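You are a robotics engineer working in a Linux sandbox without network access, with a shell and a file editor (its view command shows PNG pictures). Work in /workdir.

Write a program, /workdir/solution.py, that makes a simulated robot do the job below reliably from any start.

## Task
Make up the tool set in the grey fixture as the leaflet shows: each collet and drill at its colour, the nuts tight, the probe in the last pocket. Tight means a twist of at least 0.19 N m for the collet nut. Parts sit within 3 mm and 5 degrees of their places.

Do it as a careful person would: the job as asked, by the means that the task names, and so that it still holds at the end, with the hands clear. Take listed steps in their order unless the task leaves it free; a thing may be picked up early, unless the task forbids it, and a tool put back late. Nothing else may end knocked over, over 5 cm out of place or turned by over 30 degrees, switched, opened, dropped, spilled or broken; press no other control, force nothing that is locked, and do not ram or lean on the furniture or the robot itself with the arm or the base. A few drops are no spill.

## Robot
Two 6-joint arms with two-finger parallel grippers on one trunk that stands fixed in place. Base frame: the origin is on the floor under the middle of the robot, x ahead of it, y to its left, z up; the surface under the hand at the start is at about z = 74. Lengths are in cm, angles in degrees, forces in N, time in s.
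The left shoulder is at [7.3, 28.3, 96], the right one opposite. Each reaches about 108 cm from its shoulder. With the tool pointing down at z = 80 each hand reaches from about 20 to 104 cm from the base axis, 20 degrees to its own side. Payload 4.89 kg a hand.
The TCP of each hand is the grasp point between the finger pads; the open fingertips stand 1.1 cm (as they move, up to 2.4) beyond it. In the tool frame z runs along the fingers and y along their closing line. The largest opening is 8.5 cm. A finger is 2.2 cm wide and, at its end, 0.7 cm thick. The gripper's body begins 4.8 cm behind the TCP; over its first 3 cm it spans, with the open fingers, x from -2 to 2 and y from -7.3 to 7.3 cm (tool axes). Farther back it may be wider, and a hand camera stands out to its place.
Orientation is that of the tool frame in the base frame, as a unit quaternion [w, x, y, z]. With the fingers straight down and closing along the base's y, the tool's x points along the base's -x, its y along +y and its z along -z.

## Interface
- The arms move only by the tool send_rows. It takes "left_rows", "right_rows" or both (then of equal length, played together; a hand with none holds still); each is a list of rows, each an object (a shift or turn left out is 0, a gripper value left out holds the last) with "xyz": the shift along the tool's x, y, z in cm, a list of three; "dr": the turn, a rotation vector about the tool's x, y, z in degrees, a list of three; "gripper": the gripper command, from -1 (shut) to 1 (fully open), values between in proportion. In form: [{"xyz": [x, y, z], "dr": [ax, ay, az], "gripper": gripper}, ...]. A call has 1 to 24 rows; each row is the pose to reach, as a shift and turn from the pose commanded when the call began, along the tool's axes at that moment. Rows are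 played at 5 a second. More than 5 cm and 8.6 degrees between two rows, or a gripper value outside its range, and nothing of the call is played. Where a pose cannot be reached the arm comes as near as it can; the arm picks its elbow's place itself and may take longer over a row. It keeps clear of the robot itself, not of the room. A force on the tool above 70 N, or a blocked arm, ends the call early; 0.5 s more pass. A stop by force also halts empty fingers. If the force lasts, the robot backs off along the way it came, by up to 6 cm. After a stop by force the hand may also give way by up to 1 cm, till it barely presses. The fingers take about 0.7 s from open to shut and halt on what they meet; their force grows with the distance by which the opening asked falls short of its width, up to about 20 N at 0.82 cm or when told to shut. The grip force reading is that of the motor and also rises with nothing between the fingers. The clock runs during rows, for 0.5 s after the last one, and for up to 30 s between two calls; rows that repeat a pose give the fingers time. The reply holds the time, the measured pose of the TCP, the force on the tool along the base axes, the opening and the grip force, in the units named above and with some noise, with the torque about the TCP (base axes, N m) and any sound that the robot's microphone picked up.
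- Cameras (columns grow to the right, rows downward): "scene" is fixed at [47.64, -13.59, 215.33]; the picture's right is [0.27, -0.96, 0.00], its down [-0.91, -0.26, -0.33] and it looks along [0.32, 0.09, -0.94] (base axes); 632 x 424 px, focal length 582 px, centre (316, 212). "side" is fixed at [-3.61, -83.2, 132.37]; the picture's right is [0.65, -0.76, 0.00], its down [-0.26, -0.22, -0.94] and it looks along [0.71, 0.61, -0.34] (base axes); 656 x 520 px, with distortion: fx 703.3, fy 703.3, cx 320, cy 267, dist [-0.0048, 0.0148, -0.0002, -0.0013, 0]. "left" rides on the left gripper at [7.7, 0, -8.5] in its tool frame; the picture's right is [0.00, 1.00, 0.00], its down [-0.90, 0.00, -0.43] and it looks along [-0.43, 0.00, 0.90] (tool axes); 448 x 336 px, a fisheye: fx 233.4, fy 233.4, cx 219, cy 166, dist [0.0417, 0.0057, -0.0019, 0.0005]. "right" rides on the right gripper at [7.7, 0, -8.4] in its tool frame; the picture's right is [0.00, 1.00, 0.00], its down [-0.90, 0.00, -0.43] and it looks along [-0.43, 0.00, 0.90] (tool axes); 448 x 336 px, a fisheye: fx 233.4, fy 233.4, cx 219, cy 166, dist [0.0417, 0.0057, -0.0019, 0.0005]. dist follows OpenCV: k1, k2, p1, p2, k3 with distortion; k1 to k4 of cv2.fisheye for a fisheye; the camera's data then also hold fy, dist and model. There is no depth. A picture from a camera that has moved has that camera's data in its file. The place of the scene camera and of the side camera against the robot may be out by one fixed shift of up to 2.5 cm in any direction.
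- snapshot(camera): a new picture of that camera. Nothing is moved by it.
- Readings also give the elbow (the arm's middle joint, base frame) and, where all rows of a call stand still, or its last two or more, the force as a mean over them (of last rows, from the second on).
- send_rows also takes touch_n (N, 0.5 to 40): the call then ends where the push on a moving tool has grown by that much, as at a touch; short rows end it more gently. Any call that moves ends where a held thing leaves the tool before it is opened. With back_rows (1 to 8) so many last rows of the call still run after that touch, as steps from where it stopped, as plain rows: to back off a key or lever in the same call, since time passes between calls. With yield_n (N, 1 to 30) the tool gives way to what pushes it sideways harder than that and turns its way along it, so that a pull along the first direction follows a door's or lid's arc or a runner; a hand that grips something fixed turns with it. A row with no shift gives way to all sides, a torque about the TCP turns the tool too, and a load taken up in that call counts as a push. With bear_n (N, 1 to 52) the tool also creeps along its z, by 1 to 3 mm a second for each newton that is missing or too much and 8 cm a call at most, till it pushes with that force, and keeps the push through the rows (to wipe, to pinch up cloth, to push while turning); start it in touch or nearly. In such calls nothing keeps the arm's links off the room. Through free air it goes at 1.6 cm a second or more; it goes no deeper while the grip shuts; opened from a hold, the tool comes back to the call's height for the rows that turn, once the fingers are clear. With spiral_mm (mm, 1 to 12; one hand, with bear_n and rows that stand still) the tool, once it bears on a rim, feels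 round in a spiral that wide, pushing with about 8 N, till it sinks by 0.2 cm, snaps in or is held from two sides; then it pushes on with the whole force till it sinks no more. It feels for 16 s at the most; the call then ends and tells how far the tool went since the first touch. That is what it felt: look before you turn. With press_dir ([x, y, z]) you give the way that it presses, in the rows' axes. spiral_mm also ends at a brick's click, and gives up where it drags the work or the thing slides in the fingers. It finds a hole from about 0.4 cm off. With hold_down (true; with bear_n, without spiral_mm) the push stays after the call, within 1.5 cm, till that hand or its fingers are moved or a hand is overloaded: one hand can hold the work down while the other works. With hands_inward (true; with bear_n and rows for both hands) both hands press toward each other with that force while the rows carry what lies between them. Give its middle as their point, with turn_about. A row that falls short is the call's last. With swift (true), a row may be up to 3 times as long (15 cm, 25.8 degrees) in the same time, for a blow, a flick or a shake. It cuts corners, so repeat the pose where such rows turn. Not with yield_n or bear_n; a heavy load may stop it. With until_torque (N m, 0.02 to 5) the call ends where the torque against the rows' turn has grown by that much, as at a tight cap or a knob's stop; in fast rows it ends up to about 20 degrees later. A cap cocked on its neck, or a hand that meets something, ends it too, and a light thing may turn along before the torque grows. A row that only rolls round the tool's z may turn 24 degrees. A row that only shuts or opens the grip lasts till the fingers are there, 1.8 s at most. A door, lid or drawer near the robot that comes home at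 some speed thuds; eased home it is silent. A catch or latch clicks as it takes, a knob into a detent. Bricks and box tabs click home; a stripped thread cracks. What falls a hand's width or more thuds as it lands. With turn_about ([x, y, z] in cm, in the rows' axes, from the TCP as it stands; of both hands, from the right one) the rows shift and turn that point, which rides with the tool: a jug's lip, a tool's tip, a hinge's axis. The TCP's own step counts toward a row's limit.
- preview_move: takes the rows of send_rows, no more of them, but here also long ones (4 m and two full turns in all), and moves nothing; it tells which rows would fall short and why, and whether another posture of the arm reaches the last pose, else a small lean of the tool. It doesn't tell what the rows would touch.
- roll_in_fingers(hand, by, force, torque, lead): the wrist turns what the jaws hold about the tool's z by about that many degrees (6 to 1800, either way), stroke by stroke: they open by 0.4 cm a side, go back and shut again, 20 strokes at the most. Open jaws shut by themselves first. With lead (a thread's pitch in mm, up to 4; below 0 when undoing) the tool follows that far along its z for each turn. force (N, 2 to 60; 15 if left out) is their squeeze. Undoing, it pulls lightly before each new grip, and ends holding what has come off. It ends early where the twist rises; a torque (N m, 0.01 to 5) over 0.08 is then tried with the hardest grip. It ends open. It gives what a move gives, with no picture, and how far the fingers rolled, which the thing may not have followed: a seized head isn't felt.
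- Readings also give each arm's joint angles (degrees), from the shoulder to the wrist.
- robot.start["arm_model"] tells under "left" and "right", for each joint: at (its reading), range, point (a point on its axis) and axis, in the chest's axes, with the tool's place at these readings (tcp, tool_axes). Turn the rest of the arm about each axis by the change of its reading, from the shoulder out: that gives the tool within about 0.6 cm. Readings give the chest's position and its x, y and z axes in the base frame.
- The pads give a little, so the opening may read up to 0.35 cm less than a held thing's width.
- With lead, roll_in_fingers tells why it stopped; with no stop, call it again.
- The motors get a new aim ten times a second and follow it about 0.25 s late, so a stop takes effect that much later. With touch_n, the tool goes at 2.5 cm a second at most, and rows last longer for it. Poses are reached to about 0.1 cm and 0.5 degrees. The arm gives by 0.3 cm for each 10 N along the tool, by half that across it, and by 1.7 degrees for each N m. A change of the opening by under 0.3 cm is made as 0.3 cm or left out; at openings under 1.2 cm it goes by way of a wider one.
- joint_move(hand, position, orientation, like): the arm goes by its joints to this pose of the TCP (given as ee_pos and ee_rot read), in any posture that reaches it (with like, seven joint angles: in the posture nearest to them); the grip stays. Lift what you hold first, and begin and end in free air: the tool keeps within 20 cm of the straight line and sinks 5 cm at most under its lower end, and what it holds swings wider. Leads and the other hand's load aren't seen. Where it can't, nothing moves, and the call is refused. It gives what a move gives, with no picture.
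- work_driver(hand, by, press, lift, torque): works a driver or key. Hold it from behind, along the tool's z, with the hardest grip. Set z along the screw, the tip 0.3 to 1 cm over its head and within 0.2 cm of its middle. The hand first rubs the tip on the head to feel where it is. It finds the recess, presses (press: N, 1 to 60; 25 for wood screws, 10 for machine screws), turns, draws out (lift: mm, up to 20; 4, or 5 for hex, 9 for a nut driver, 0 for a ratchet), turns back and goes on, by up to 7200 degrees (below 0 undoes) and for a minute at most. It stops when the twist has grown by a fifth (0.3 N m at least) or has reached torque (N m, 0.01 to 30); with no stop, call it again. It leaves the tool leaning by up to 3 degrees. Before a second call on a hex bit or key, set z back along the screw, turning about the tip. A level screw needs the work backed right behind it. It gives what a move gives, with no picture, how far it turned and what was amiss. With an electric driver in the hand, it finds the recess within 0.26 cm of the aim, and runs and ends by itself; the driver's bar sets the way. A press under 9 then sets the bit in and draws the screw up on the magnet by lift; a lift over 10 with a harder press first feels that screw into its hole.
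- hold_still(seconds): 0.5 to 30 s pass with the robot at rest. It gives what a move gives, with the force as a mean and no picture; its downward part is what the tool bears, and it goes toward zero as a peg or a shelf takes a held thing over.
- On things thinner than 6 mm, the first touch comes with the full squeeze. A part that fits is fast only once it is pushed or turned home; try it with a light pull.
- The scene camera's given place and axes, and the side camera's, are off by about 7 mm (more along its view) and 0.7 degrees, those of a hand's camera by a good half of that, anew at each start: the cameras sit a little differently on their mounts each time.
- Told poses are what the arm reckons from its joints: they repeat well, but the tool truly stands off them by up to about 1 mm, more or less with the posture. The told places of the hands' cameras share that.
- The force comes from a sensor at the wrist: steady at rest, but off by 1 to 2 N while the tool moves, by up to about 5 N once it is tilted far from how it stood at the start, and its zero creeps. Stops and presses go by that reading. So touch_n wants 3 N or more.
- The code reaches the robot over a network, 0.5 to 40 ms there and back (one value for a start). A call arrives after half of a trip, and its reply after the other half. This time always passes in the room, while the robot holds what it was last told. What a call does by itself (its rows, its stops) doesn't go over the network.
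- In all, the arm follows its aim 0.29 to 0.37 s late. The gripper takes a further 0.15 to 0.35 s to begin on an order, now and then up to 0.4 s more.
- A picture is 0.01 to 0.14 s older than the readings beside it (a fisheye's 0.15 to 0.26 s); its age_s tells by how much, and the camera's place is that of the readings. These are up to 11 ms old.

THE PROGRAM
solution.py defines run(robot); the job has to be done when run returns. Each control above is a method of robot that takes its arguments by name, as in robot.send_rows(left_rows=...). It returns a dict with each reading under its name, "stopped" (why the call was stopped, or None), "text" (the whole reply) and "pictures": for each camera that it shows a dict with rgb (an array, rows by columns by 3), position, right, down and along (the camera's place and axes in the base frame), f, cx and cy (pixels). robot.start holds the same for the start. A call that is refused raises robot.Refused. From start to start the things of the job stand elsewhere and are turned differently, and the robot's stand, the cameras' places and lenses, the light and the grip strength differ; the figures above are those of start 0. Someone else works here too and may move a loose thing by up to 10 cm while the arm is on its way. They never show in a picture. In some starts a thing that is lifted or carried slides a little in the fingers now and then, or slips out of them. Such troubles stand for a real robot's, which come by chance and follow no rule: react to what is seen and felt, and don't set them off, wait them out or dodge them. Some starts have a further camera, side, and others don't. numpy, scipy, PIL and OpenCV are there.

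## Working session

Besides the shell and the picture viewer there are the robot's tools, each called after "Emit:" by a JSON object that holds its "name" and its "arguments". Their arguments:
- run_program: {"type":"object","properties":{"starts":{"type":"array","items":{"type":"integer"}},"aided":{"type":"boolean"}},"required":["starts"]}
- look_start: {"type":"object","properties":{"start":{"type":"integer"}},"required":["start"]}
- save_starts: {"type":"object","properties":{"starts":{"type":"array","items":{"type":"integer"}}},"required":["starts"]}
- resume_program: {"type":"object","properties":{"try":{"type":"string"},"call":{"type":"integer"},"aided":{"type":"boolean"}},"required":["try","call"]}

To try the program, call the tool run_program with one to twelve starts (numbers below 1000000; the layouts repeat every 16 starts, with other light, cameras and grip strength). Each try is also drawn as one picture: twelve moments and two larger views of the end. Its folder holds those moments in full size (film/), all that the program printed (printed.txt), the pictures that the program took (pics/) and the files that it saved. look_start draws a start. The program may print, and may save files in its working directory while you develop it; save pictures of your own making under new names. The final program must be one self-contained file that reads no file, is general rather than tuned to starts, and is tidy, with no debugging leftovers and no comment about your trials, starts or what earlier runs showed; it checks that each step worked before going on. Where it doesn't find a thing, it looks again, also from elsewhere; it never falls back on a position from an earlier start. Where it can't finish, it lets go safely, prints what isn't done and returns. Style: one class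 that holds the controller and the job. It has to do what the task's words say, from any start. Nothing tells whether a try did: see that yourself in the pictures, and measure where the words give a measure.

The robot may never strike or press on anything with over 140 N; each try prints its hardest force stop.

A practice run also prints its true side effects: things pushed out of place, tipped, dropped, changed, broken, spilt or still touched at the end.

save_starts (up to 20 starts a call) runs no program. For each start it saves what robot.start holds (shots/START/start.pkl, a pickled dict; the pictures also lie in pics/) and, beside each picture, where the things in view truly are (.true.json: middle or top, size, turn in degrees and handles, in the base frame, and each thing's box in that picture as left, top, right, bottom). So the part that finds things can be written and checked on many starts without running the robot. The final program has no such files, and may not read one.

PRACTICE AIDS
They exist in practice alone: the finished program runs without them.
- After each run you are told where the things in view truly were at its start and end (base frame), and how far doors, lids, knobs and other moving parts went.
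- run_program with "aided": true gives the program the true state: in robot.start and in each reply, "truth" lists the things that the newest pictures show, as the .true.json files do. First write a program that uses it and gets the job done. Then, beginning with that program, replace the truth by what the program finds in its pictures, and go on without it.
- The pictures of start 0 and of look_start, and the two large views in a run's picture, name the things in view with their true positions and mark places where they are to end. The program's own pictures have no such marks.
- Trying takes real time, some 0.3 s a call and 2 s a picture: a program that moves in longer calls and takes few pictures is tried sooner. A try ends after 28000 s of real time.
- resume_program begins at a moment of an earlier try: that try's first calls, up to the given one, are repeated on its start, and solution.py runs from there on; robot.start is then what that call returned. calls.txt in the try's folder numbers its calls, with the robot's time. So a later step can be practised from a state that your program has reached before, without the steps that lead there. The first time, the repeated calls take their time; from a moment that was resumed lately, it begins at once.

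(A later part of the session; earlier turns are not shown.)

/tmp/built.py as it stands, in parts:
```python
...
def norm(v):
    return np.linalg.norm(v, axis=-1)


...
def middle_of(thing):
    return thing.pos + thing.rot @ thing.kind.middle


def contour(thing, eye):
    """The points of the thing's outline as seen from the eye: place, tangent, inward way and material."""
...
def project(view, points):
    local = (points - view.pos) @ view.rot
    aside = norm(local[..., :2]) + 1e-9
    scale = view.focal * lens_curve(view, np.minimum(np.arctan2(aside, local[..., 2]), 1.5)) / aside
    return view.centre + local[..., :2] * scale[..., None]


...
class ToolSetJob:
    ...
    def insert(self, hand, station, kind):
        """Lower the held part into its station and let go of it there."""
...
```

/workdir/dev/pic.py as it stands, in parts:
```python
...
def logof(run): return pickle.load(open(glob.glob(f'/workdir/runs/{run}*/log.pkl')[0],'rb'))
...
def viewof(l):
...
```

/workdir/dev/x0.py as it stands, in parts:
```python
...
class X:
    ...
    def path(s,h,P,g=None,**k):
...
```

```bash
cd /workdir; sed -n '175,266p;291,296p;323,338p' runs/018_start8/out.txt | cut -c1-200
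```

```text
#391 t875 fill red red drill
  #397 refind red collet[90.04 12.98 86.5 ]t0 err[ 0.04 -0.02 -0.  ]t0 b0.90 n2
  #403 refind red drill[ 77.41 -15.04  79.  ]t0 err[ 0.01  0.06 -0.  ]t0 b0.68 n2
  #403 t908 pick plan(left red drill[ 77.41 -15.04  79.  ]t0 err[ 0.01  0.06 -0.  ]t0 z[ 0.62 -0.17 -0.77] cam-0.6 w0.6 o2.8 s2.78) [_,_]
    #406 refind red drill[ 77.77 -15.18  79.  ]t0 err[ 0.37 -0.08 -0.  ]t0 b0.86 n1
    #406 refind red drill[ 77.4  -15.05  79.  ]t0 err[ 0.    0.05 -0.  ]t0 b0.71 n3
  #410 t921 insert left red red drill
    #412 load True red drill[90.13 12.91 93.86]t0 err[0.13 0.01 0.16]t1 w0.59
    #414 load True red drill[90.06 12.95 93.74]t0 err[ 0.06 -0.05  0.14]t0 w0.59
    #416 load False red drill[90.08 12.98 93.64]t0 err[ 0.08 -0.02  0.14]t0 w0.59
    -> release red drill[90.   12.95 88.15]t0 err[ 0.   -0.05  0.15]t0
  #420 sighted True red drill[90.04 12.98 88.28]t0 err[ 0.04 -0.02  0.28]t0 b0.56 n1
#420 t937 fill blue blue drill
  #428 refind blue collet[90.02  5.01 86.5 ]t0 err[ 0.02  0.01 -0.  ]t0 b0.94 n2
  #433 refind blue drill[ 75.84 -24.87  79.25]t0 err[-0.06  0.13  0.05]t0 b0.43 n2
  #433 t993 pick plan(right blue drill[ 75.84 -24.87  79.25]t0 err[-0.06  0.13  0.05]t0 z[ 0.62  0.17 -0.77] cam-0.6 w0.8 o3.0 s2.77) [_,_]
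    #436 refind blue drill[ 76.28 -24.78  79.25]t0 err[0.38 0.22 0.05]t0 b0.77 n1
    #436 refind blue drill[ 75.84 -24.88  79.25]t0 err[-0.06  0.12  0.05]t0 b0.43 n3
  #440 t1015 insert right blue blue drill
    #442 load True blue drill[90.06  5.04 94.13]t0 err[0.06 0.04 0.13]t0 w0.81
    #444 load False blue drill[90.06  5.06 93.97]t0 err[0.06 0.06 0.17]t0 w0.81
    -> release blue drill[89.99  4.98 88.43]t0 err[ 0.09 -0.02  0.23]t0
  #448 sighted True blue drill[90.02  5.01 88.45]t0 err[0.12 0.01 0.25]t0 b0.55 n1
#448 t1032 fill green green drill
  #454 refind green collet[90.04 -3.06 86.5 ]t0 err[ 0.04 -0.06 -0.  ]t0 b0.94 n2
  #460 refind green drill[ 78.18 -10.16  79.5 ]t0 err[ 0.08 -0.06 -0.  ]t0 b0.55 n2
  #460 t1090 pick plan(left green drill[ 78.18 -10.16  79.5 ]t0 err[ 0.08 -0.06 -0.  ]t0 z[ 0.51 -0.39 -0.77] cam-0.6 w1.0 o3.2 s2.95) [_,_]
    #463 refind green drill[ 78.44 -10.38  79.5 ]t0 err[ 0.34 -0.28 -0.  ]t0 b0.69 n1
    #463 refind green drill[ 78.18 -10.17  79.5 ]t0 err[ 0.08 -0.07 -0.  ]t0 b0.61 n3
  #467 t1110 insert left green green drill
    #469 load True green drill[90.08 -3.01 94.33]t1 err[ 0.08 -0.11  0.23]t0 w1.01
    #471 load False green drill[90.04 -3.07 94.24]t0 err[ 0.14 -0.07  0.24]t1 w1.01
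    -> release green drill[90.1  -3.09 88.7 ]t0 err[ 0.1  -0.09  0.2 ]t0
  #475 sighted True green drill[90.04 -3.06 88.75]t0 err[ 0.04 -0.06  0.25]t0 b0.61 n1
#475 t1123 fill yellow yellow drill
  #480 refind yellow collet[ 90.08 -11.07  86.5 ]t0 err[ 0.08 -0.07 -0.  ]t0 b0.82 n2
  #486 refind yellow drill[ 76.7  -19.98  79.75]t0 err[0.1  0.02 0.05]t0 b0.60 n2
  #486 t1166 pick plan(left yellow drill[ 76.7  -19.98  79.75]t0 err[0.1  0.02 0.05]t0 z[ 0.51 -0.39 -0.77] cam-0.6 w1.2 o3.4 s2.93) [_,_]
    #489 refind yellow drill[ 76.88 -20.17  79.75]t0 err[ 0.28 -0.17  0.05]t0 b0.77 n1
    #489 refind yellow drill[ 76.69 -20.    79.75]t0 err[0.09 0.   0.05]t0 b0.64 n3
  #493 t1187 insert left yellow yellow drill
    #495 load True yellow drill[ 90.45 -11.25  94.39]t1 err[ 0.25 -0.15  0.09]t0 w1.2
    #497 load False yellow drill[ 90.   -11.04  94.45]t0 err[ 0.3  -0.14  0.05]t1 w1.2
    -> release yellow drill[ 90.17 -11.15  88.83]t0 err[ 0.27 -0.05  0.13]t0
  #501 sighted True yellow drill[ 90.08 -11.07  89.05]t0 err[0.18 0.03 0.35]t0 b0.55 n1
  -> stroke_for stroke(right 21 z[-0.07  0.57 -0.82] cam-0.6)
  #511 sighted True yellow drill[ 90.08 -11.07  89.05]t0 err[-0.02 -0.07  0.35]t0 b0.56 n1
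  -> stroke_for stroke(right 21 z[-0.07  0.57 -0.82] cam-0.6)
  #520 sighted True yellow drill[ 90.08 -11.07  89.09]t0 err[-0.02  0.03  0.39]t0 b0.54 n1
  -> stroke_for stroke(right 21 z[-0.07  0.57 -0.82] cam-0.6)
  #529 sighted True yellow drill[ 90.08 -11.07  89.03]t0 err[-0.02  0.03  0.33]t0 b0.63 n1
#529 t1284 fill red nut
  #535 refind red collet[89.98 13.   86.5 ]t0 err[ 0.08 -0.   -0.  ]t0 b0.54 n2
  #540 refind nut[66.34  2.78 75.12]t0 err[ 0.04 -0.02  0.02]t0 b0.92 n2
  #540 t1342 pick plan(left nut[66.34  2.78 75.12]t0 err[ 0.04 -0.02  0.02]t0 z[ 0.5  -0.29 -0.82] cam-0.6 w4.15 o6.4 s2.74) [_,_]
    #544 refind nut[66.38  2.75 75.12]t0 err[ 0.08 -0.05  0.02]t0 b0.52 n1
    #544 refind nut[66.35  2.78 75.12]t0 err[ 0.05 -0.02  0.02]t0 b0.78 n3
  #548 t1371 insert left red nut
    #550 load False nut[89.97 13.11 96.14]t0 err[0.07 0.01 0.04]t0 w4.2
    -> release nut[89.98 12.99 87.78]t0 err[-0.02 -0.01 -0.02]t0
  #554 sighted True nut[89.98 13.   87.69]t0 err[-0.02 -0.   -0.11]t0 b0.62 n1
  #554 t1384 tighten nut[89.98 13.   87.69]t0 err[-0.02 -0.   -0.11]t0
    -> stroke_for stroke(left 21 z[ 0.29  0.5  -0.82] cam-0.6)
    #589 stopped: stopped in row 6 (left hand): the torque grew by the amount asked; the commanded pose is now the measured one
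    #596 stopped: stopped in row 6 (left hand): the torque grew by the amount asked; the commanded pose is now the measured one
    #603 stopped: stopped in row 6 (left hand): the torque grew by the amount asked; the commanded pose is now the measured one
    #610 stopped: stopped in row 8 (left hand): the torque grew by the amount asked; the commanded pose is now the measured one
    #617 stopped: stopped in row 6 (left hand): the torque grew by the amount asked; the commanded pose is now the measured one
    #624 stopped: stopped in row 5 (left hand): the torque grew by the amount asked; the commanded pose is now the measured one
    #631 stopped: stopped in row 5 (left hand): the torque grew by the amount asked; the commanded pose is now the measured one
    #638 stopped: stopped in row 4 (left hand): the torque grew by the amount asked; the commanded pose is now the measured one
    #645 sighted True nut[89.98 13.   87.25]t0 err[-0.02 -0.   -0.05]t0 b0.52 n1
  twists [ 0.03  0.06 -0.    0.07  0.05  0.02  0.05 -0.06  0.04 -0.06  0.1   0.09  0.29]
#645 t1624 fill blue nut
  #650 refind blue collet[89.99  4.98 86.5 ]t0 err[-0.01 -0.02 -0.  ]t0 b0.58 n2
  #655 refind nut[68.53 -4.88 75.12]t0 err[0.03 0.02 0.02]t0 b0.93 n2
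  #655 t1662 pick plan(left nut[68.53 -4.88 75.12]t0 err[0.03 0.02 0.02]t0 z[ 0.46 -0.35 -0.82] cam-0.6 w4.15 o6.4 s2.75) [_,_]
    #659 refind nut[68.54 -4.89 75.12]t0 err[0.04 0.01 0.02]t0 b0.55 n1
    #659 refind nut[68.53 -4.88 75.12]t0 err[0.03 0.02 0.02]t0 b0.80 n3
  #663 t1683 insert left blue nut
    #665 load False nut[89.89  4.96 96.26]t0 err[-0.01  0.06  0.06]t1 w4.2
    #666 stopped: stopped in row 24 (left hand): the force on the tool changed by as much as was asked; the commanded pose now lies on the row's line, as far along as the tool got
    -> release nut[90.    4.96 87.84]t0 err[ 0.   -0.04  0.04]t0
  #669 sighted True nut[89.99  4.98 87.49]t0 err[-0.01 -0.02 -0.31]t0 b0.41 n1
  #669 t1696 tighten nut[89.99  4.98 87.49]t0 err[-0.01 -0.02 -0.31]t0
    -> stroke_for stroke(left 21 z[ 0.3   0.4  -0.87] cam-0.5)
    #674 stopped: stopped in row 3 (left hand): the torque grew by the amount asked; the commanded pose is now the measured one
    #717 stopped: stopped in row 21 (left hand): the torque grew by the amount asked; the commanded pose is now the measured one
Mishap: row 1 steps farther than a row can; nothing moved.
#717 t1822 let_go 
#719 t1826 review blue nut
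  #725 sighted True nut[89.99  4.98 87.27]t0 err[-0.01 -0.02 -0.03]t0 b0.38 n2
#768 t1930 fill blue nut
  #769 sighted False nut[89.99  4.98 87.27]t0 err[-0.01 -0.02 -0.03]t0 b0.00 n1
  #775 sighted False nut[89.99  4.98 87.27]t0 err[-0.01 -0.02 -0.03]t0 b0.36 n2
  #775 TROUBLE in fill: the nut isn't to be seen at its place
Mishap: the nut isn't to be seen at its place.
#775 t1946 let_go 
#823 t2055 fill blue nut
  #830 refind blue collet[90.4  5.1 86.5]t0 err[ 0.4  0.1 -0. ]t0 b0.37 n2
  #836 refind nut[63.74 10.81 75.12]t0 err[-0.06  0.01  0.02]t0 b0.92 n2
  #836 t2101 pick plan(left nut[63.74 10.81 75.12]t0 err[-0.06  0.01  0.02]t0 z[ 0.5  -0.29 -0.82] cam-0.6 w4.15 o6.4 s2.72) [_,_]
    #840 refind nut[63.8  10.79 75.12]t0 err[ 0.   -0.01  0.02]t0 b0.51 n1
    #840 refind nut[63.75 10.81 75.12]t0 err[-0.05  0.01  0.02]t0 b0.79 n3
  #844 t2123 insert left blue nut
    #846 load False nut[90.45  5.07 95.95]t0 err[ 0.05 -0.03 -0.05]t1 w4.2
    #847 stopped: stopped in row 18 (left hand): the force on the tool changed by as much as was asked; the commanded pose now lies on the row's line, as far along as the tool got
    #848 load False nut[90.33  5.05 89.57]t0 err[ 0.03  0.05 -0.03]t1 w4.2
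    #851 load False nut[90.41  5.11 96.08]t0 err[ 0.01  0.01 -0.02]t1 w4.2
    #852 stopped: stopped in row 19 (left hand): the force on the tool changed by as much as was asked; the commanded pose now lies on the row's line, as far along as the tool got
    #853 load True nut[90.6   5.08 89.25]t1 err[ 0.1  -0.02 -0.35]t1 w4.2
    #854 TROUBLE in insert: the nut didn't go in
Mishap: the nut didn't go in.
#854 t2144 let_go 
```

```bash
cd /workdir; cat dev/rd.py; python3 dev/rd.py 018_start8 555 646 left | cut -c1-190
```

```text
import sys,pickle,glob,numpy as np
np.set_printoptions(precision=2,suppress=True,linewidth=200)
L=pickle.load(open(glob.glob(f'/workdir/runs/{sys.argv[1]}*/log.pkl')[0],'rb'))
a,b,h=int(sys.argv[2]),int(sys.argv[3]),sys.argv[4]
for l in L:
    if a<=l['n']<=b:
        r=l['read']; print(l['n'],l['name'][:4],l['args'],np.array(r[h+'_ee_pos']),'F',np.array(r[h+'_wrist_force']),'T',np.array(r[h+'_torque']),'w',r[h+'_grip_width'],r[h+'_grasp_force'],(r.get('stopped') or '')[:20], r.get('sound',''), (r['text'] if len(sys.argv)>5 else ''))
555 send {} [85.74 14.67 94.39] F [ 1.  -0.2  0. ] T [0.09 0.11 0.  ] w 5.32 0.1   
556 send {} [87.71  9.18 94.08] F [-0.7 -0.1 -0.5] T [ 0.06 -0.08 -0.1 ] w 5.32 0.0   
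557 send {'touch_n': 6} [89.56 12.24 89.22] F [-0.7 -0.4 -0.4] T [ 0.1  -0.09 -0.08] w 5.32 0.0   
558 send {} [89.55 12.24 89.23] F [-0.9 -0.3 -0.3] T [ 0.08 -0.07 -0.1 ] w 4.12 32.6   
559 send {'until_torque': 0.15} [90.   13.9  89.19] F [-2.2 -0.4  5.7] T [0.08 0.05 0.  ] w 4.12 32.6   
560 hold {'seconds': 0.6} [90.   13.9  89.19] F [-1.7 -0.7  5.4] T [0.03 0.05 0.  ] w 4.12 33.1   
561 send {} [90.   13.9  89.18] F [0.7 0.4 0.6] T [-0.02  0.06 -0.03] w 5.35 0.1   
562 hold {'seconds': 0.6} [90.   13.9  89.18] F [0.4 0.3 0.6] T [-0.01  0.03 -0.01] w 5.35 0.1   
563 send {} [89.53 12.18 89.13] F [-1.  -0.7 -0.2] T [ 0.11 -0.11 -0.08] w 5.35 0.0   
564 send {} [89.54 12.22 89.12] F [-0.5 -0.4 -0.4] T [ 0.09 -0.06 -0.08] w 4.17 32.9   
565 send {'until_torque': 0.15} [90.01 13.89 89.07] F [-1.2 -0.1  3.9] T [-0.01  0.03  0.01] w 4.17 32.5   
566 hold {'seconds': 0.6} [90.02 13.89 89.07] F [-1.  -0.5  3.8] T [-0.01  0.02  0.01] w 4.17 32.6   
567 send {} [89.99 13.88 88.97] F [0.7 0.1 0.5] T [ 0.01  0.07 -0.02] w 5.32 0.1   
568 hold {'seconds': 0.6} [89.99 13.88 88.98] F [0.8 0.  0.7] T [ 0.03  0.08 -0.03] w 5.32 0.1   
569 send {} [89.57 12.22 89.06] F [-1.  -0.1 -0.6] T [ 0.07 -0.11 -0.14] w 5.32 0.1   
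570 send {} [89.56 12.22 89.08] F [-0.7 -0.3 -0.7] T [ 0.12 -0.1  -0.11] w 4.2 32.5   
571 send {'until_torque': 0.15} [90.   13.9  89.03] F [-0.9 -0.3  4.5] T [ 0.06  0.06 -0.01] w 4.2 32.5   
572 hold {'seconds': 0.6} [90.   13.9  89.03] F [ 0.  -0.6  3.8] T [ 0.04  0.1  -0.03] w 4.2 32.5   
573 send {} [90.   13.89 88.91] F [0.8 0.3 0.6] T [ 0.    0.07 -0.02] w 5.32 0.0   
574 hold {'seconds': 0.6} [90.   13.89 88.92] F [0.7 0.3 0.7] T [ 0.    0.07 -0.02] w 5.32 0.0   
575 send {} [89.53 12.24 89.  ] F [-1.  -0.3 -0.5] T [ 0.1  -0.11 -0.1 ] w 5.32 0.0   
576 send {} [89.56 12.25 88.97] F [-0.7 -0.2 -0.6] T [ 0.11 -0.07 -0.11] w 4.12 32.5   
577 send {'until_torque': 0.15} [89.99 13.9  88.93] F [-0.2  0.1  4.1] T [0.   0.01 0.01] w 4.12 32.3   
578 hold {'seconds': 0.6} [89.99 13.9  88.93] F [-0.2 -0.2  4. ] T [-0.01  0.    0.02] w 4.12 32.4   
579 send {} [90.   13.92 88.81] F [0.7 0.6 0.4] T [-0.05  0.07 -0.04] w 5.35 0.0   
580 hold {'seconds': 0.6} [90.   13.93 88.82] F [0.7 0.5 0.5] T [-0.03  0.07 -0.04] w 5.35 0.1   
581 send {} [89.53 12.17 88.92] F [-0.4 -0.4 -0.1] T [ 0.07 -0.03 -0.08] w 5.35 0.1   
582 send {} [89.55 12.22 88.93] F [-0.6 -0.2 -0.6] T [ 0.09 -0.08 -0.08] w 4.17 32.1   
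583 send {'until_torque': 0.15} [90.   13.9  88.88] F [-0.4 -0.3  3.4] T [0.01 0.02 0.02] w 4.17 32.4   
584 hold {'seconds': 0.6} [90.   13.91 88.88] F [-0.3 -0.7  3.6] T [0.   0.05 0.01] w 4.17 32.2   
585 send {} [90.   13.89 88.79] F [0.6 0.1 0.6] T [ 0.01  0.04 -0.01] w 5.32 0.0   
586 hold {'seconds': 0.6} [90.   13.89 88.8 ] F [0.8 0.1 0.7] T [ 0.03  0.06 -0.03] w 5.32 0.1   
587 send {} [89.57 12.23 88.55] F [-1.2 -0.8 -2.5] T [ 0.26 -0.17 -0.06] w 5.32 0.1   
588 send {} [89.56 12.22 88.9 ] F [-0.5 -0.3 -0.3] T [ 0.07 -0.07 -0.09] w 4.2 32.6   
589 send {'until_torque': 0.15} [89.21 12.54 88.91] F [ 1.  -1.6 -0.5] T [ 0.17 -0.03 -0.03] w 4.2 33.2 stopped in row 6 (le  
590 send {} [89.07 12.82 88.87] F [ 0.6 -0.9  1.8] T [0.2  0.06 0.1 ] w 4.2 33.1   
591 hold {'seconds': 0.6} [89.07 12.82 88.87] F [ 1.  -0.8  2.5] T [0.22 0.08 0.11] w 4.2 32.6   
592 send {} [89.07 12.82 88.76] F [ 0.5 -0.8  0.2] T [0.15 0.08 0.08] w 5.32 0.1   
593 hold {'seconds': 0.6} [89.07 12.82 88.77] F [ 0.5 -1.   0.1] T [0.18 0.07 0.09] w 5.32 0.1   
594 send {} [88.24 11.89 88.93] F [-35.8   4.6   1.3] T [-0.36 -1.81 -2.94] w 5.24 0.1   
595 send {} [88.54 11.52 89.15] F [  1.1 -14.4   8.8] T [-1.04 -2.16 -3.13] w 4.17 32.1   
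596 send {'until_torque': 0.15} [88.69 12.35 89.05] F [-1.7 -1.9  0.2] T [0.13 0.   0.06] w 4.12 31.6 stopped in row 6 (le  
597 send {} [88.64 13.04 89.  ] F [-17.8   2.8   5.9] T [0.2  0.12 0.19] w 4.12 31.3   
598 hold {'seconds': 0.6} [88.64 13.04 89.  ] F [-15.7   2.    6.1] T [0.23 0.09 0.16] w 4.12 30.7   
599 send {} [88.57 13.06 88.98] F [ 0.7 -1.   0. ] T [0.17 0.07 0.09] w 5.4 0.1   
600 hold {'seconds': 0.6} [88.57 13.06 88.98] F [ 0.7 -1.  -0.1] T [0.18 0.05 0.08] w 5.4 0.1   
601 send {} [89.   12.08 89.13] F [ 0.9 -0.2  2.3] T [-0.08  0.08 -0.04] w 5.4 0.7   
602 send {} [89.56 12.19 88.75] F [-1.2 -1.  -0.9] T [ 0.07 -0.07 -0.1 ] w 4.17 32.3   
603 send {'until_torque': 0.15} [89.32 12.5  88.76] F [-0.9 -1.2 -0.6] T [ 0.14 -0.09 -0.03] w 4.17 32.5 stopped in row 6 (le  
604 send {} [89.09 12.83 88.73] F [-0.3  0.5 -0.1] T [0.18 0.1  0.08] w 4.17 32.7   
605 hold {'seconds': 0.6} [89.09 12.83 88.73] F [ 0.2 -0.2 -0.2] T [0.16 0.03 0.05] w 4.17 32.9   
606 send {} [89.06 12.84 88.61] F [ 1.1 -0.9  0.2] T [0.15 0.15 0.09] w 5.32 0.0   
607 hold {'seconds': 0.6} [89.06 12.84 88.62] F [ 1.2 -1.   0.2] T [0.16 0.15 0.1 ] w 5.32 0.1   
608 send {} [88.18 11.89 88.88] F [-35.2   3.9  -4.7] T [-0.34 -1.76 -3.09] w 5.24 0.0   
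609 send {} [88.49 11.48 89.09] F [ -6.9 -13.2   7.9] T [-0.9  -1.98 -3.32] w 4.12 33.1   
610 send {'until_torque': 0.15} [88.59 12.64 88.87] F [-1.2 -2.3  0.5] T [0.09 0.   0.07] w 4.12 33.0 stopped in row 8 (le  
611 send {} [88.65 13.43 88.88] F [-18.4   6.    4.3] T [0.24 0.27 0.13] w 4.12 32.1   
612 hold {'seconds': 0.6} [88.65 13.41 88.88] F [-18.4   5.7   4.5] T [0.27 0.27 0.12] w 4.12 32.9   
613 send {} [88.61 13.41 88.86] F [ 1.1 -1.   0. ] T [0.17 0.12 0.07] w 5.35 0.1   
614 hold {'seconds': 0.6} [88.61 13.41 88.87] F [ 1.3 -1.   0.2] T [0.18 0.17 0.07] w 5.35 0.1   
615 send {} [89.55 12.14 88.71] F [-0.7 -0.8 -0.7] T [ 0.15 -0.09 -0.08] w 5.35 0.1   
616 send {} [89.54 12.18 88.78] F [-0.4 -0.9 -0.6] T [ 0.12 -0.08 -0.1 ] w 4.2 32.6   
617 send {'until_torque': 0.15} [89.23 12.5  88.78] F [ 0.9 -1.9 -0.5] T [ 0.11  0.   -0.01] w 4.2 32.5 stopped in row 6 (le  
618 send {} [89.04 12.84 88.74] F [-0.7 -1.9 -0.2] T [0.05 0.02 0.05] w 4.2 32.9   
619 hold {'seconds': 0.6} [89.04 12.84 88.74] F [-0.4 -1.6 -0.2] T [ 0.06 -0.04  0.  ] w 4.2 32.4   
620 send {} [89.06 12.88 88.76] F [ 0.7 -0.5 -0.1] T [0.13 0.07 0.03] w 5.32 0.0   
621 hold {'seconds': 0.6} [89.06 12.87 88.75] F [ 0.6 -0.8  0.1] T [0.16 0.07 0.07] w 5.32 0.0   
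622 send {} [88.24 12.   88.87] F [-28.4   2.5   6.1] T [-0.41 -1.84 -2.61] w 5.32 0.0   
623 send {} [89.57 12.25 88.7 ] F [-0.8 -0.4 -4. ] T [ 0.05 -0.07 -0.1 ] w 4.2 32.5   
624 send {'until_torque': 0.15} [89.35 12.43 88.73] F [-1.5 -1.5 -0.4] T [-0.1  -0.04 -0.2 ] w 4.17 32.0 stopped in row 5 (le  
625 send {} [89.01 12.73 88.72] F [-1.2  0.   0. ] T [0.12 0.03 0.22] w 4.17 32.1   
626 hold {'seconds': 0.6} [89.01 12.73 88.72] F [-0.8 -0.1 -0.3] T [ 0.11 -0.01  0.18] w 4.17 31.8   
627 send {} [88.97 12.73 88.51] F [ 0.5 -0.9  0.1] T [0.15 0.06 0.06] w 5.32 0.0   
628 hold {'seconds': 0.6} [88.98 12.73 88.52] F [ 0.6 -0.9 -0.2] T [0.17 0.05 0.07] w 5.32 0.0   
629 send {} [88.25 12.02 88.8 ] F [-28.5   3.5  -5.8] T [-0.38 -1.89 -3.14] w 5.32 0.0   
630 send {} [88.62 11.66 89.03] F [  7.7 -14.3  -0.4] T [-0.94 -2.5  -3.77] w 4.17 32.4   
631 send {'until_torque': 0.15} [88.91 11.97 88.89] F [-2.8  0.1 -0.4] T [ 0.09 -0.17 -0.5 ] w 4.2 32.7 stopped in row 5 (le  
632 send {} [89.08 12.82 88.85] F [1.5 0.3 2.1] T [0.21 0.04 0.19] w 4.17 32.9   
633 hold {'seconds': 0.6} [89.08 12.82 88.85] F [1.3 1.  2.6] T [0.24 0.02 0.17] w 4.17 33.0   
634 send {} [89.09 12.8  88.73] F [ 0.2 -0.6  0.1] T [0.12 0.03 0.03] w 5.32 0.0   
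635 hold {'seconds': 0.6} [89.09 12.8  88.74] F [ 0.3 -0.8  0.2] T [0.15 0.05 0.07] w 5.32 0.1   
636 send {} [89.55 12.21 88.83] F [-0.6 -0.4 -0.8] T [ 0.12 -0.07 -0.09] w 5.32 0.1   
637 send {} [89.52 12.23 88.86] F [-0.8 -0.8 -0.8] T [ 0.19 -0.09 -0.09] w 4.17 32.4   
638 send {'until_torque': 0.15} [89.49 12.28 88.81] F [-0.3 -1.  -0.4] T [ 0.02 -0.26 -0.19] w 4.17 32.8 stopped in row 4 (le  
639 send {} [89.09 12.62 88.76] F [-1.1  0.   1. ] T [0.19 0.06 0.42] w 4.2 32.7   
640 hold {'seconds': 0.6} [89.09 12.62 88.76] F [ 0.9 -0.8  0.2] T [0.17 0.09 0.33] w 4.2 33.3   
641 send {} [89.09 12.63 88.76] F [ 0.3 -0.6 -0.2] T [0.13 0.02 0.02] w 5.32 0.1   
642 hold {'seconds': 0.6} [89.09 12.62 88.76] F [ 0.5 -0.7 -0.1] T [0.14 0.05 0.04] w 5.32 0.0   
643 send {} [89.09 12.63 88.76] F [ 0.6 -0.7 -0.1] T [0.14 0.06 0.04] w 5.32 0.1   
644 send {} [87.02  9.89 93.64] F [ 0.4 -0.5 -0.5] T [0.13 0.02 0.02] w 5.35 0.1   
645 snap {'camera': 'left'} [87.02  9.89 93.64] F [ 0.4 -0.5 -0.5] T [0.13 0.02 0.02] w 5.35 0.1   
646 send {} [87.02  9.89 93.63] F [ 0.4 -0.4 -0.6] T [0.12 0.02 0.01] w 8.51 0.1   
```

```bash
cd /workdir; grep -n "TROUBLE\|Mishap\|fill\|END\|stopped" runs/018_start6/out.txt | cut -c1-150 | head -60; grep -n "TROUBLE\|Mishap\|fill\|END\|stopped" runs/018_start5/out.txt | cut -c1-150 | head -60
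```

```text
26:#45 t99 fill red holder
39:  #82 stopped: stopped in row 16 (left hand): the torque grew by the amount asked; the commanded pose is now the measured one
41:#85 t200 fill blue holder
52:#114 t266 fill green holder
59:    #131 stopped: stopped in row 10 (right hand): the force on the tool changed by as much as was asked; the commanded pose now lies on the row's l
74:  #176 stopped: stopped in row 12 (right hand): the torque grew by the amount asked; the commanded pose is now the measured one
76:#179 t414 fill yellow holder
84:    #201 stopped: stopped in row 10 (left hand): the force on the tool changed by as much as was asked; the commanded pose now lies on the row's li
97:  #238 stopped: stopped in row 12 (right hand): the torque grew by the amount asked; the commanded pose is now the measured one
101:#249 t583 fill red red collet
110:#269 t628 fill blue blue collet
119:#289 t673 fill green green collet
128:#308 t713 fill yellow yellow collet
135:    #324 stopped: stopped in row 11 (right hand): the force on the tool changed by as much as was asked; the commanded pose now lies on the row's 
146:  #354 TROUBLE in seat: the fingers missed the part to be turned
147:Mishap: the fingers missed the part to be turned.
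175:#405 t919 fill yellow yellow collet
177:#406 t919 fill red red drill
189:#439 t1001 fill blue blue drill
200:#467 t1068 fill green green drill
209:    #491 stopped: stopped in row 6 (left hand): the force on the tool changed by as much as was asked; the commanded pose now lies on the row's li
212:    #496 stopped: stopped in row 5 (left hand): the force on the tool changed by as much as was asked; the commanded pose now lies on the row's li
214:    #498 TROUBLE in insert: the green drill didn't go in
215:Mishap: the green drill didn't go in.
217:  #499 stopped: stopped in row 5 (left hand): the force on the tool changed by as much as was asked; the commanded pose now lies on the row's line
245:#550 t1319 fill green green drill
246:  #550 TROUBLE in make_handy: no grip on the green drill
247:Mishap: no grip on the green drill.
275:#598 t1466 fill green green drill
276:  #598 TROUBLE in make_handy: no grip on the green drill
277:Mishap: no grip on the green drill.
305:#646 t1654 fill green green drill
306:  #646 TROUBLE in make_handy: no grip on the green drill
307:Mishap: no grip on the green drill.
335:#694 t1765 fill green green drill
336:  #694 TROUBLE in make_handy: no grip on the green drill
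337:Mishap: no grip on the green drill.
365:#742 t1879 fill green green drill
366:  #742 TROUBLE in make_handy: no grip on the green drill
367:Mishap: no grip on the green drill.
376:END calls 743 sim 1893.2 real 1548 cpu 331
26:#45 t100 fill red holder
36:  #72 stopped: stopped in row 21 (left hand): the torque grew by the amount asked; the commanded pose is now the measured one
40:#84 t221 fill blue holder
51:  #115 stopped: stopped in row 21 (left hand): the torque grew by the amount asked; the commanded pose is now the measured one
53:#118 t306 fill green holder
64:  #147 stopped: stopped in row 7 (left hand): the torque grew by the amount asked; the commanded pose is now the measured one
72:#176 t445 fill yellow holder
80:    #194 stopped: stopped in row 10 (left hand): the force on the tool changed by as much as was asked; the commanded pose now lies on the row's li
92:#225 t560 fill red red collet
101:#245 t609 fill blue blue collet
110:#264 t648 fill green green collet
117:    #282 stopped: stopped in row 11 (right hand): the force on the tool changed by as much as was asked; the commanded pose now lies on the row's 
128:#308 t748 fill yellow yellow collet
137:#328 t796 fill red red drill
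146:    #352 stopped: stopped in row 5 (left hand): the force on the tool changed by as much as was asked; the commanded pose now lies on the row's li
151:#360 t859 fill blue blue drill
154:  #373 TROUBLE in inspect: the blue drill isn't where it was
155:Mishap: the blue drill isn't where it was.
183:#422 t991 fill blue blue drill
186:  #433 TROUBLE in inspect: the blue drill isn't where it was
187:Mishap: the blue drill isn't where it was.
215:#482 t1145 fill blue blue drill
218:  #493 TROUBLE in inspect: the blue drill isn't where it was
219:Mishap: the blue drill isn't where it was.
247:#542 t1338 fill blue blue drill
250:  #553 TROUBLE in inspect: the blue drill isn't where it was
251:Mishap: the blue drill isn't where it was.
279:#602 t1530 fill blue blue drill
```

```bash
cd /workdir; sed -n '128,148p;175,220p' runs/018_start6/out.txt | cut -c1-170; echo; sed -n '110,127p;137,156p' runs/018_start5/out.txt | cut -c1-170; cat dev/pic.py
```

```text
#308 t713 fill yellow yellow collet
  #308 t713 stage right yellow collet[70.92 13.99 75.28]t93 err[ 0.02 -0.01  0.18]t83 yellow collet[ 89.99 -11.01  87.6 ]t0 err[ 19.09 -25.01  12.5 ]t83 2.85
    #314 refind yellow collet[70.89 13.97 75.17]t87 err[-0.01 -0.03  0.07]t83 b0.71 n2
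    #314 t724 pick plan(right yellow collet[70.89 13.97 75.17]t87 err[-0.01 -0.03  0.07]t83 z[-0.06 -0.11 -0.99] cam-0.0 w2.44 o4.6 s1.01) [_,_]
      #317 refind yellow collet[70.87 13.94 75.17]t87 err[-0.03 -0.06  0.07]t83 b0.76 n1
      #317 refind yellow collet[70.82 13.96 75.1 ]t83 err[-0.08 -0.04 -0.  ]t83 b0.73 n3
    #323 load False yellow collet[72.08 -3.02 78.22]t90 err[-0.02 -0.02  0.02]t90 w2.43
    #324 stopped: stopped in row 11 (right hand): the force on the tool changed by as much as was asked; the commanded pose now lies on the row's line, as far along as th
    -> release yellow collet[71.97 -2.95 75.19]t90 err[-0.33 -0.25  0.09]t83
  #334 refind yellow collet[72.34 -2.7  75.19]t88 err[ 0.04 -0.    0.09]t83 b0.54 n2
  #334 t772 pick plan(left yellow collet[72.34 -2.7  75.19]t88 err[ 0.04 -0.    0.09]t83 z[ 0.45 -0.15 -0.88] cam-0.5 w2.44 o4.6 s1.93) [_,_]
    #337 refind yellow collet[72.18 -2.55 75.19]t88 err[-0.12  0.15  0.09]t83 b0.41 n1
    #337 refind yellow collet[72.31 -2.67 75.13]t85 err[0.01 0.03 0.03]t83 b0.51 n3
  #341 t787 insert left yellow yellow collet
    #344 load False yellow collet[ 89.91 -11.01  90.39]t0 err[ 0.01 -0.01 -0.01]t3 w2.47
    -> release yellow collet[ 90.02 -11.06  87.65]t0 err[0.02 0.04 1.15]t0
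  #348 sighted True yellow collet[ 89.99 -11.01  86.84]t0 err[-0.01  0.09  0.34]t0 b0.65 n1
  -> stroke_for stroke(right 21 z[-0.04  0.34 -0.94] cam-0.3)
  #354 TROUBLE in seat: the fingers missed the part to be turned
Mishap: the fingers missed the part to be turned.
#354 t818 let_go 
#405 t919 fill yellow yellow collet
  #406 sighted True yellow collet[ 89.99 -11.01  86.47]t0 err[-0.01 -0.01 -0.03]t0 b0.72 n1
#406 t919 fill red red drill
  #412 refind red collet[89.97 12.92 86.5 ]t0 err[-0.03 -0.08 -0.  ]t0 b0.90 n2
  #418 refind red drill[ 77.83 -14.2   79.  ]t0 err[ 0.03 -0.   -0.  ]t0 b0.70 n2
  #418 t955 pick plan(left red drill[ 77.83 -14.2   79.  ]t0 err[ 0.03 -0.   -0.  ]t0 z[ 0.62 -0.17 -0.77] cam-0.6 w0.6 o2.8 s2.79) [_,_]
    #421 refind red drill[ 78.09 -14.31  79.  ]t0 err[ 0.29 -0.11 -0.  ]t0 b0.82 n1
    #421 refind red drill[ 77.83 -14.21  79.  ]t0 err[ 0.03 -0.01 -0.  ]t0 b0.72 n3
  #425 t968 insert left red red drill
    #427 load False red drill[89.86 12.94 93.72]t0 err[-0.04 -0.06  0.02]t0 w0.61
    -> release red drill[90.02 12.94 87.99]t0 err[ 0.02  0.04 -0.01]t0
  #431 sighted True red drill[89.97 12.92 88.28]t0 err[-0.03  0.02  0.28]t0 b0.57 n1
  -> stroke_for stroke(left 21 z[ 0.29  0.5  -0.82] cam-0.6)
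  #439 sighted True red drill[89.97 12.92 88.24]t0 err[-0.13 -0.08  0.24]t0 b0.50 n1
#439 t1001 fill blue blue drill
  #447 refind blue collet[90.08  5.08 86.5 ]t0 err[ 0.08 -0.02 -0.  ]t0 b0.94 n2
  #452 refind blue drill[ 75.73 -23.94  79.25]t0 err[0.03 0.06 0.05]t0 b0.45 n2
  #452 t1037 pick plan(right blue drill[ 75.73 -23.94  79.25]t0 err[0.03 0.06 0.05]t0 z[ 0.62  0.17 -0.77] cam-0.6 w0.8 o3.0 s2.78) [_,_]
    #455 refind blue drill[ 76.13 -23.83  79.25]t0 err[0.43 0.17 0.05]t0 b0.82 n1
    #455 refind blue drill[ 75.73 -23.94  79.25]t0 err[0.03 0.06 0.05]t0 b0.49 n3
  #459 t1053 insert right blue blue drill
    #461 load True blue drill[90.    5.2  94.04]t0 err[0.1  0.1  0.14]t0 w0.8
    #463 load False blue drill[90.17  5.1  93.91]t0 err[0.07 0.1  0.11]t0 w0.8
    -> release blue drill[90.09  5.05 88.38]t0 err[0.09 0.05 0.18]t0
  #467 sighted True blue drill[90.08  5.08 88.47]t0 err[0.08 0.08 0.27]t0 b0.81 n1
#467 t1068 fill green green drill
  #473 refind green collet[89.96 -3.16 86.5 ]t0 err[-0.04 -0.06 -0.  ]t0 b0.94 n2
  #479 refind green drill[78.87 -9.32 79.5 ]t0 err[-0.03 -0.02 -0.  ]t0 b0.55 n2
  #479 t1132 pick plan(left green drill[78.87 -9.32 79.5 ]t0 err[-0.03 -0.02 -0.  ]t0 z[ 0.51 -0.39 -0.77] cam-0.6 w1.0 o3.2 s2.96) [_,_]
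    #482 refind green drill[79.17 -9.59 79.5 ]t0 err[ 0.27 -0.29 -0.  ]t0 b0.67 n1
    #482 refind green drill[78.87 -9.34 79.5 ]t0 err[-0.03 -0.04 -0.  ]t0 b0.55 n3
  #486 t1157 insert left green green drill
    #488 load True green drill[90.37 -3.51 94.21]t1 err[ 0.37 -0.21  0.01]t0 w0.99
    #490 load False green drill[89.94 -3.05 94.19]t0 err[ 0.34 -0.15 -0.01]t1 w0.99
    #491 stopped: stopped in row 6 (left hand): the force on the tool changed by as much as was asked; the commanded pose now lies on the row's line, as far along as the 
    #492 load False green drill[89.96 -3.09 93.2 ]t0 err[ 0.36 -0.19  0.  ]t1 w0.99
    #495 load False green drill[89.93 -3.19 94.14]t0 err[ 0.33 -0.19 -0.06]t1 w0.99
    #496 stopped: stopped in row 5 (left hand): the force on the tool changed by as much as was asked; the commanded pose now lies on the row's line, as far along as the 
    #497 load False green drill[89.93 -3.17 93.16]t0 err[ 0.43 -0.17 -0.04]t1 w0.99
    #498 TROUBLE in insert: the green drill didn't go in
Mishap: the green drill didn't go in.
#498 t1176 let_go 
  #499 stopped: stopped in row 5 (left hand): the force on the tool changed by as much as was asked; the commanded pose now lies on the row's line, as far along as the to
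  -> release green drill[89.92 -3.21 93.17]t0 err[-5.88  6.99 18.67]t90
#501 t1183 review green green drill
  #507 sighted False green drill[89.96 -3.16 88.5 ]t0 err[-5.84  7.04 14.  ]t90 b0.00 n2

#264 t648 fill green green collet
  #264 t648 stage right green collet[77.22  1.52 75.21]t90 err[0.02 0.02 0.11]t83 green collet[89.98  2.01 87.6 ]t0 err[12.78  0.51 12.5 ]t83 2.85
    #271 refind green collet[77.2   1.44 75.12]t84 err[-0.   -0.06  0.02]t83 b0.70 n2
    #271 t666 pick plan(right green collet[77.2   1.44 75.12]t84 err[-0.   -0.06  0.02]t83 z[-0.02 -0.1  -1.  ] cam-0.1 w2.44 o3.4 s1.50) [_,_]
      #275 refind green collet[77.22  1.43 75.12]t84 err[ 0.02 -0.07  0.02]t83 b0.79 n1
      #275 refind green collet[77.21  1.41 75.09]t83 err[ 0.01 -0.09 -0.01]t83 b0.73 n3
    #281 load False green collet[71.98  1.97 78.2 ]t90 err[-0.02 -0.03 -0.  ]t91 w2.41
    #282 stopped: stopped in row 11 (right hand): the force on the tool changed by as much as was asked; the commanded pose now lies on the row's line, as far along as th
    -> release green collet[72.05  2.06 75.23]t90 err[-0.15 -0.14  0.13]t83
  #292 refind green collet[72.17  2.23 75.15]t86 err[-0.03  0.03  0.05]t83 b0.60 n2
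  #292 t722 pick plan(right green collet[72.17  2.23 75.15]t86 err[-0.03  0.03  0.05]t83 z[ 0.33  0.28 -0.9 ] cam0.4 w2.44 o3.4 s1.78) [_,_]
    #295 refind green collet[72.23  2.19 75.15]t86 err[ 0.03 -0.01  0.05]t83 b0.72 n1
    #295 refind green collet[72.17  2.22 75.13]t85 err[-0.03  0.02  0.03]t83 b0.64 n3
  #299 t733 insert right green green collet
    #302 load True green collet[90.12  2.06 90.34]t2 err[ 0.12  0.06 -0.06]t3 w2.41
    #304 load False green collet[89.97  1.95 90.46]t0 err[ 0.07  0.05 -0.04]t4 w2.41
    -> release green collet[90.03  1.95 87.6 ]t0 err[ 0.03 -0.05  1.1 ]t0
  #308 sighted True green collet[89.98  2.01 86.54]t0 err[-0.02  0.01  0.04]t0 b0.77 n1
#328 t796 fill red red drill
  #334 refind red collet[89.97 17.93 86.5 ]t0 err[-0.03 -0.07 -0.  ]t0 b0.86 n2
  #340 refind red drill[78.09 -9.11 79.  ]t0 err[-0.01 -0.01 -0.  ]t0 b0.63 n2
  #340 t828 pick plan(left red drill[78.09 -9.11 79.  ]t0 err[-0.01 -0.01 -0.  ]t0 z[ 0.64 -0.08 -0.77] cam-0.6 w0.6 o2.8 s2.79) [_,_]
    #343 refind red drill[78.43 -9.14 79.  ]t0 err[ 0.33 -0.04 -0.  ]t0 b0.83 n1
    #343 refind red drill[78.09 -9.11 79.  ]t0 err[-0.01 -0.01 -0.  ]t0 b0.67 n3
  #347 t841 insert left red red drill
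    #349 load True red drill[90.03 17.92 93.81]t0 err[0.13 0.02 0.11]t1 w0.61
    #351 load False red drill[89.9  17.95 93.76]t0 err[0.1  0.05 0.16]t0 w0.61
    #352 stopped: stopped in row 5 (left hand): the force on the tool changed by as much as was asked; the commanded pose now lies on the row's line, as far along as the 
    #353 load False red drill[89.97 17.95 92.67]t0 err[0.07 0.05 0.17]t1 w0.61
    #356 load False red drill[89.93 17.94 93.7 ]t0 err[0.13 0.04 0.2 ]t0 w0.61
    -> release red drill[90.   17.94 88.17]t0 err[0.   0.04 0.17]t0
  #360 sighted True red drill[89.97 17.93 88.25]t0 err[-0.03  0.03  0.25]t0 b0.63 n1
#360 t859 fill blue blue drill
  #368 refind blue collet[90.04 10.04 86.5 ]t0 err[ 0.04  0.04 -0.  ]t0 b0.94 n2
  #373 refind blue drill[ 77.83 -19.12  79.25]t0 err[ 0.03 -0.02  0.05]t0 b0.21 n2
  #373 TROUBLE in inspect: the blue drill isn't where it was
Mishap: the blue drill isn't where it was.
#373 t896 let_go 
# pic.py RUNDIR n1 n2 ... : snapshots with the believed things drawn in
import sys; sys.path.insert(0,'/workdir/dev')
from off import *
S=build(ALL); globals().update({k:v for k,v in vars(S).items() if not k.startswith('__')})
KINDS={k.name:k for k in [FIXTURE,RACK,TRAY,BLOCK,LEAFLET,*PARTS]}
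def logof(run): return pickle.load(open(glob.glob(f'/workdir/runs/{run}*/log.pkl')[0],'rb'))
def un(t): return Record(kind=KINDS[t[0]],pos=t[1],rot=t[2]) if t and t[0] in KINDS else None
def viewof(l):
    pic=dict(l['pic']); pic['rgb']=cv2.imdecode(pic['rgb'],-1); h=l['args']['camera']
    v=make_view(pic,h,l['read'][h+'_grip_width']); remount(v,l['mount'][h])
    v.things=[un(t) for t in l['things'] if un(t)]; shade(v,[t for t in v.things if t.kind.boxes is not None])
    v.load=None
    if l['load'][h]:
        w,x,y,z=l['read'][h+'_ee_rot']; R=Rotation.from_quat([x,y,z,w]).as_matrix(); t=un(l['load'][h])
        v.load=Record(kind=t.kind,pos=l['read'][h+'_ee_pos']+R@t.pos,rot=R@t.rot)
    return v
if __name__=='__main__':
    L=logof(sys.argv[1]); ims=[]
    P=[l for l in L if 'pic' in l and l['args']['camera']!='scene']
    if len(sys.argv)<3: print([(l['n'],l['by'][-4:-1]) for l in P[16:]]); sys.exit()
    for n in sys.argv[2:]:
        l=[l for l in P if l['n']==abs(int(n))][0]; v=viewof(l)
        ims.append(overlay(S,v,(v.things+[v.load]*bool(v.load))*(int(n)>0),2 if len(sys.argv)<7 else 1))
    sheet(ims,min(len(ims),2 if len(sys.argv)<7 else 3))
```

```bash
cd /workdir; cat > dev/crop.py <<'E'
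# crop.py RUN kindname zoom n1 n2 ...: crops around a believed thing (or the load), plain and with outline
import sys; sys.path.insert(0,'/workdir/dev')
from pic import *
L=logof(sys.argv[1]); name=sys.argv[2]; Z=int(sys.argv[3]); ims=[]; H=int(200/Z*1.2); W=int(H*0.7)
for n in sys.argv[4:]:
    l=[l for l in L if l['n']==int(n)][0]; v=viewof(l)
    c=[t for t in v.things+[v.load]*bool(v.load) if t.kind.name==name]
    t=min(c,key=lambda t:norm(middle_of(t)-v.pos))
    p=project(v,middle_of(t)); rgb=cv2.imdecode(l['pic']['rgb'],-1)
    M=np.array([[Z,0,W*Z-p[0]*Z],[0,Z,H*Z-p[1]*Z]],float)
    a=cv2.warpAffine(rgb,M,(2*W*Z,2*H*Z),flags=cv2.INTER_CUBIC); b=a.copy()
    pt,_,_,m=contour(t,v.pos)
    for q in project(v,pt)@M[:,:2].T+M[:,2]: cv2.circle(b,(int(q[0]),int(q[1])),1,(255,0,255),-1)
    ims.append(np.vstack([a,b]))
cv2.imwrite('/workdir/v/a.png',np.hstack(ims)[:,:,::-1])
E
python3 dev/crop.py 018_start6 "green drill" 3 477 479 482 488 492 2>&1 | tail -3; python3 dev/pic.py 018_start6 | tr ')' '\n' | grep -E "\((47[0-9]|48[0-9]|49[0-9])," | cut -c1-80
```

```text
, (471, ['close_views', 'look_around', 'look']
, (473, ['close_views', 'look_around', 'look']
, (477, ['close_views', 'look_around', 'look']
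, (479, ['close_views', 'look_around', 'look']
, (482, ['fetch', 'lift', 'pick']
, (488, ['insert', 'carry', 'check_load']
, (490, ['insert', 'carry', 'check_load']
, (492, ['fill', 'insert', 'check_load']
, (495, ['insert', 'carry', 'check_load']
, (497, ['fill', 'insert', 'check_load']
```

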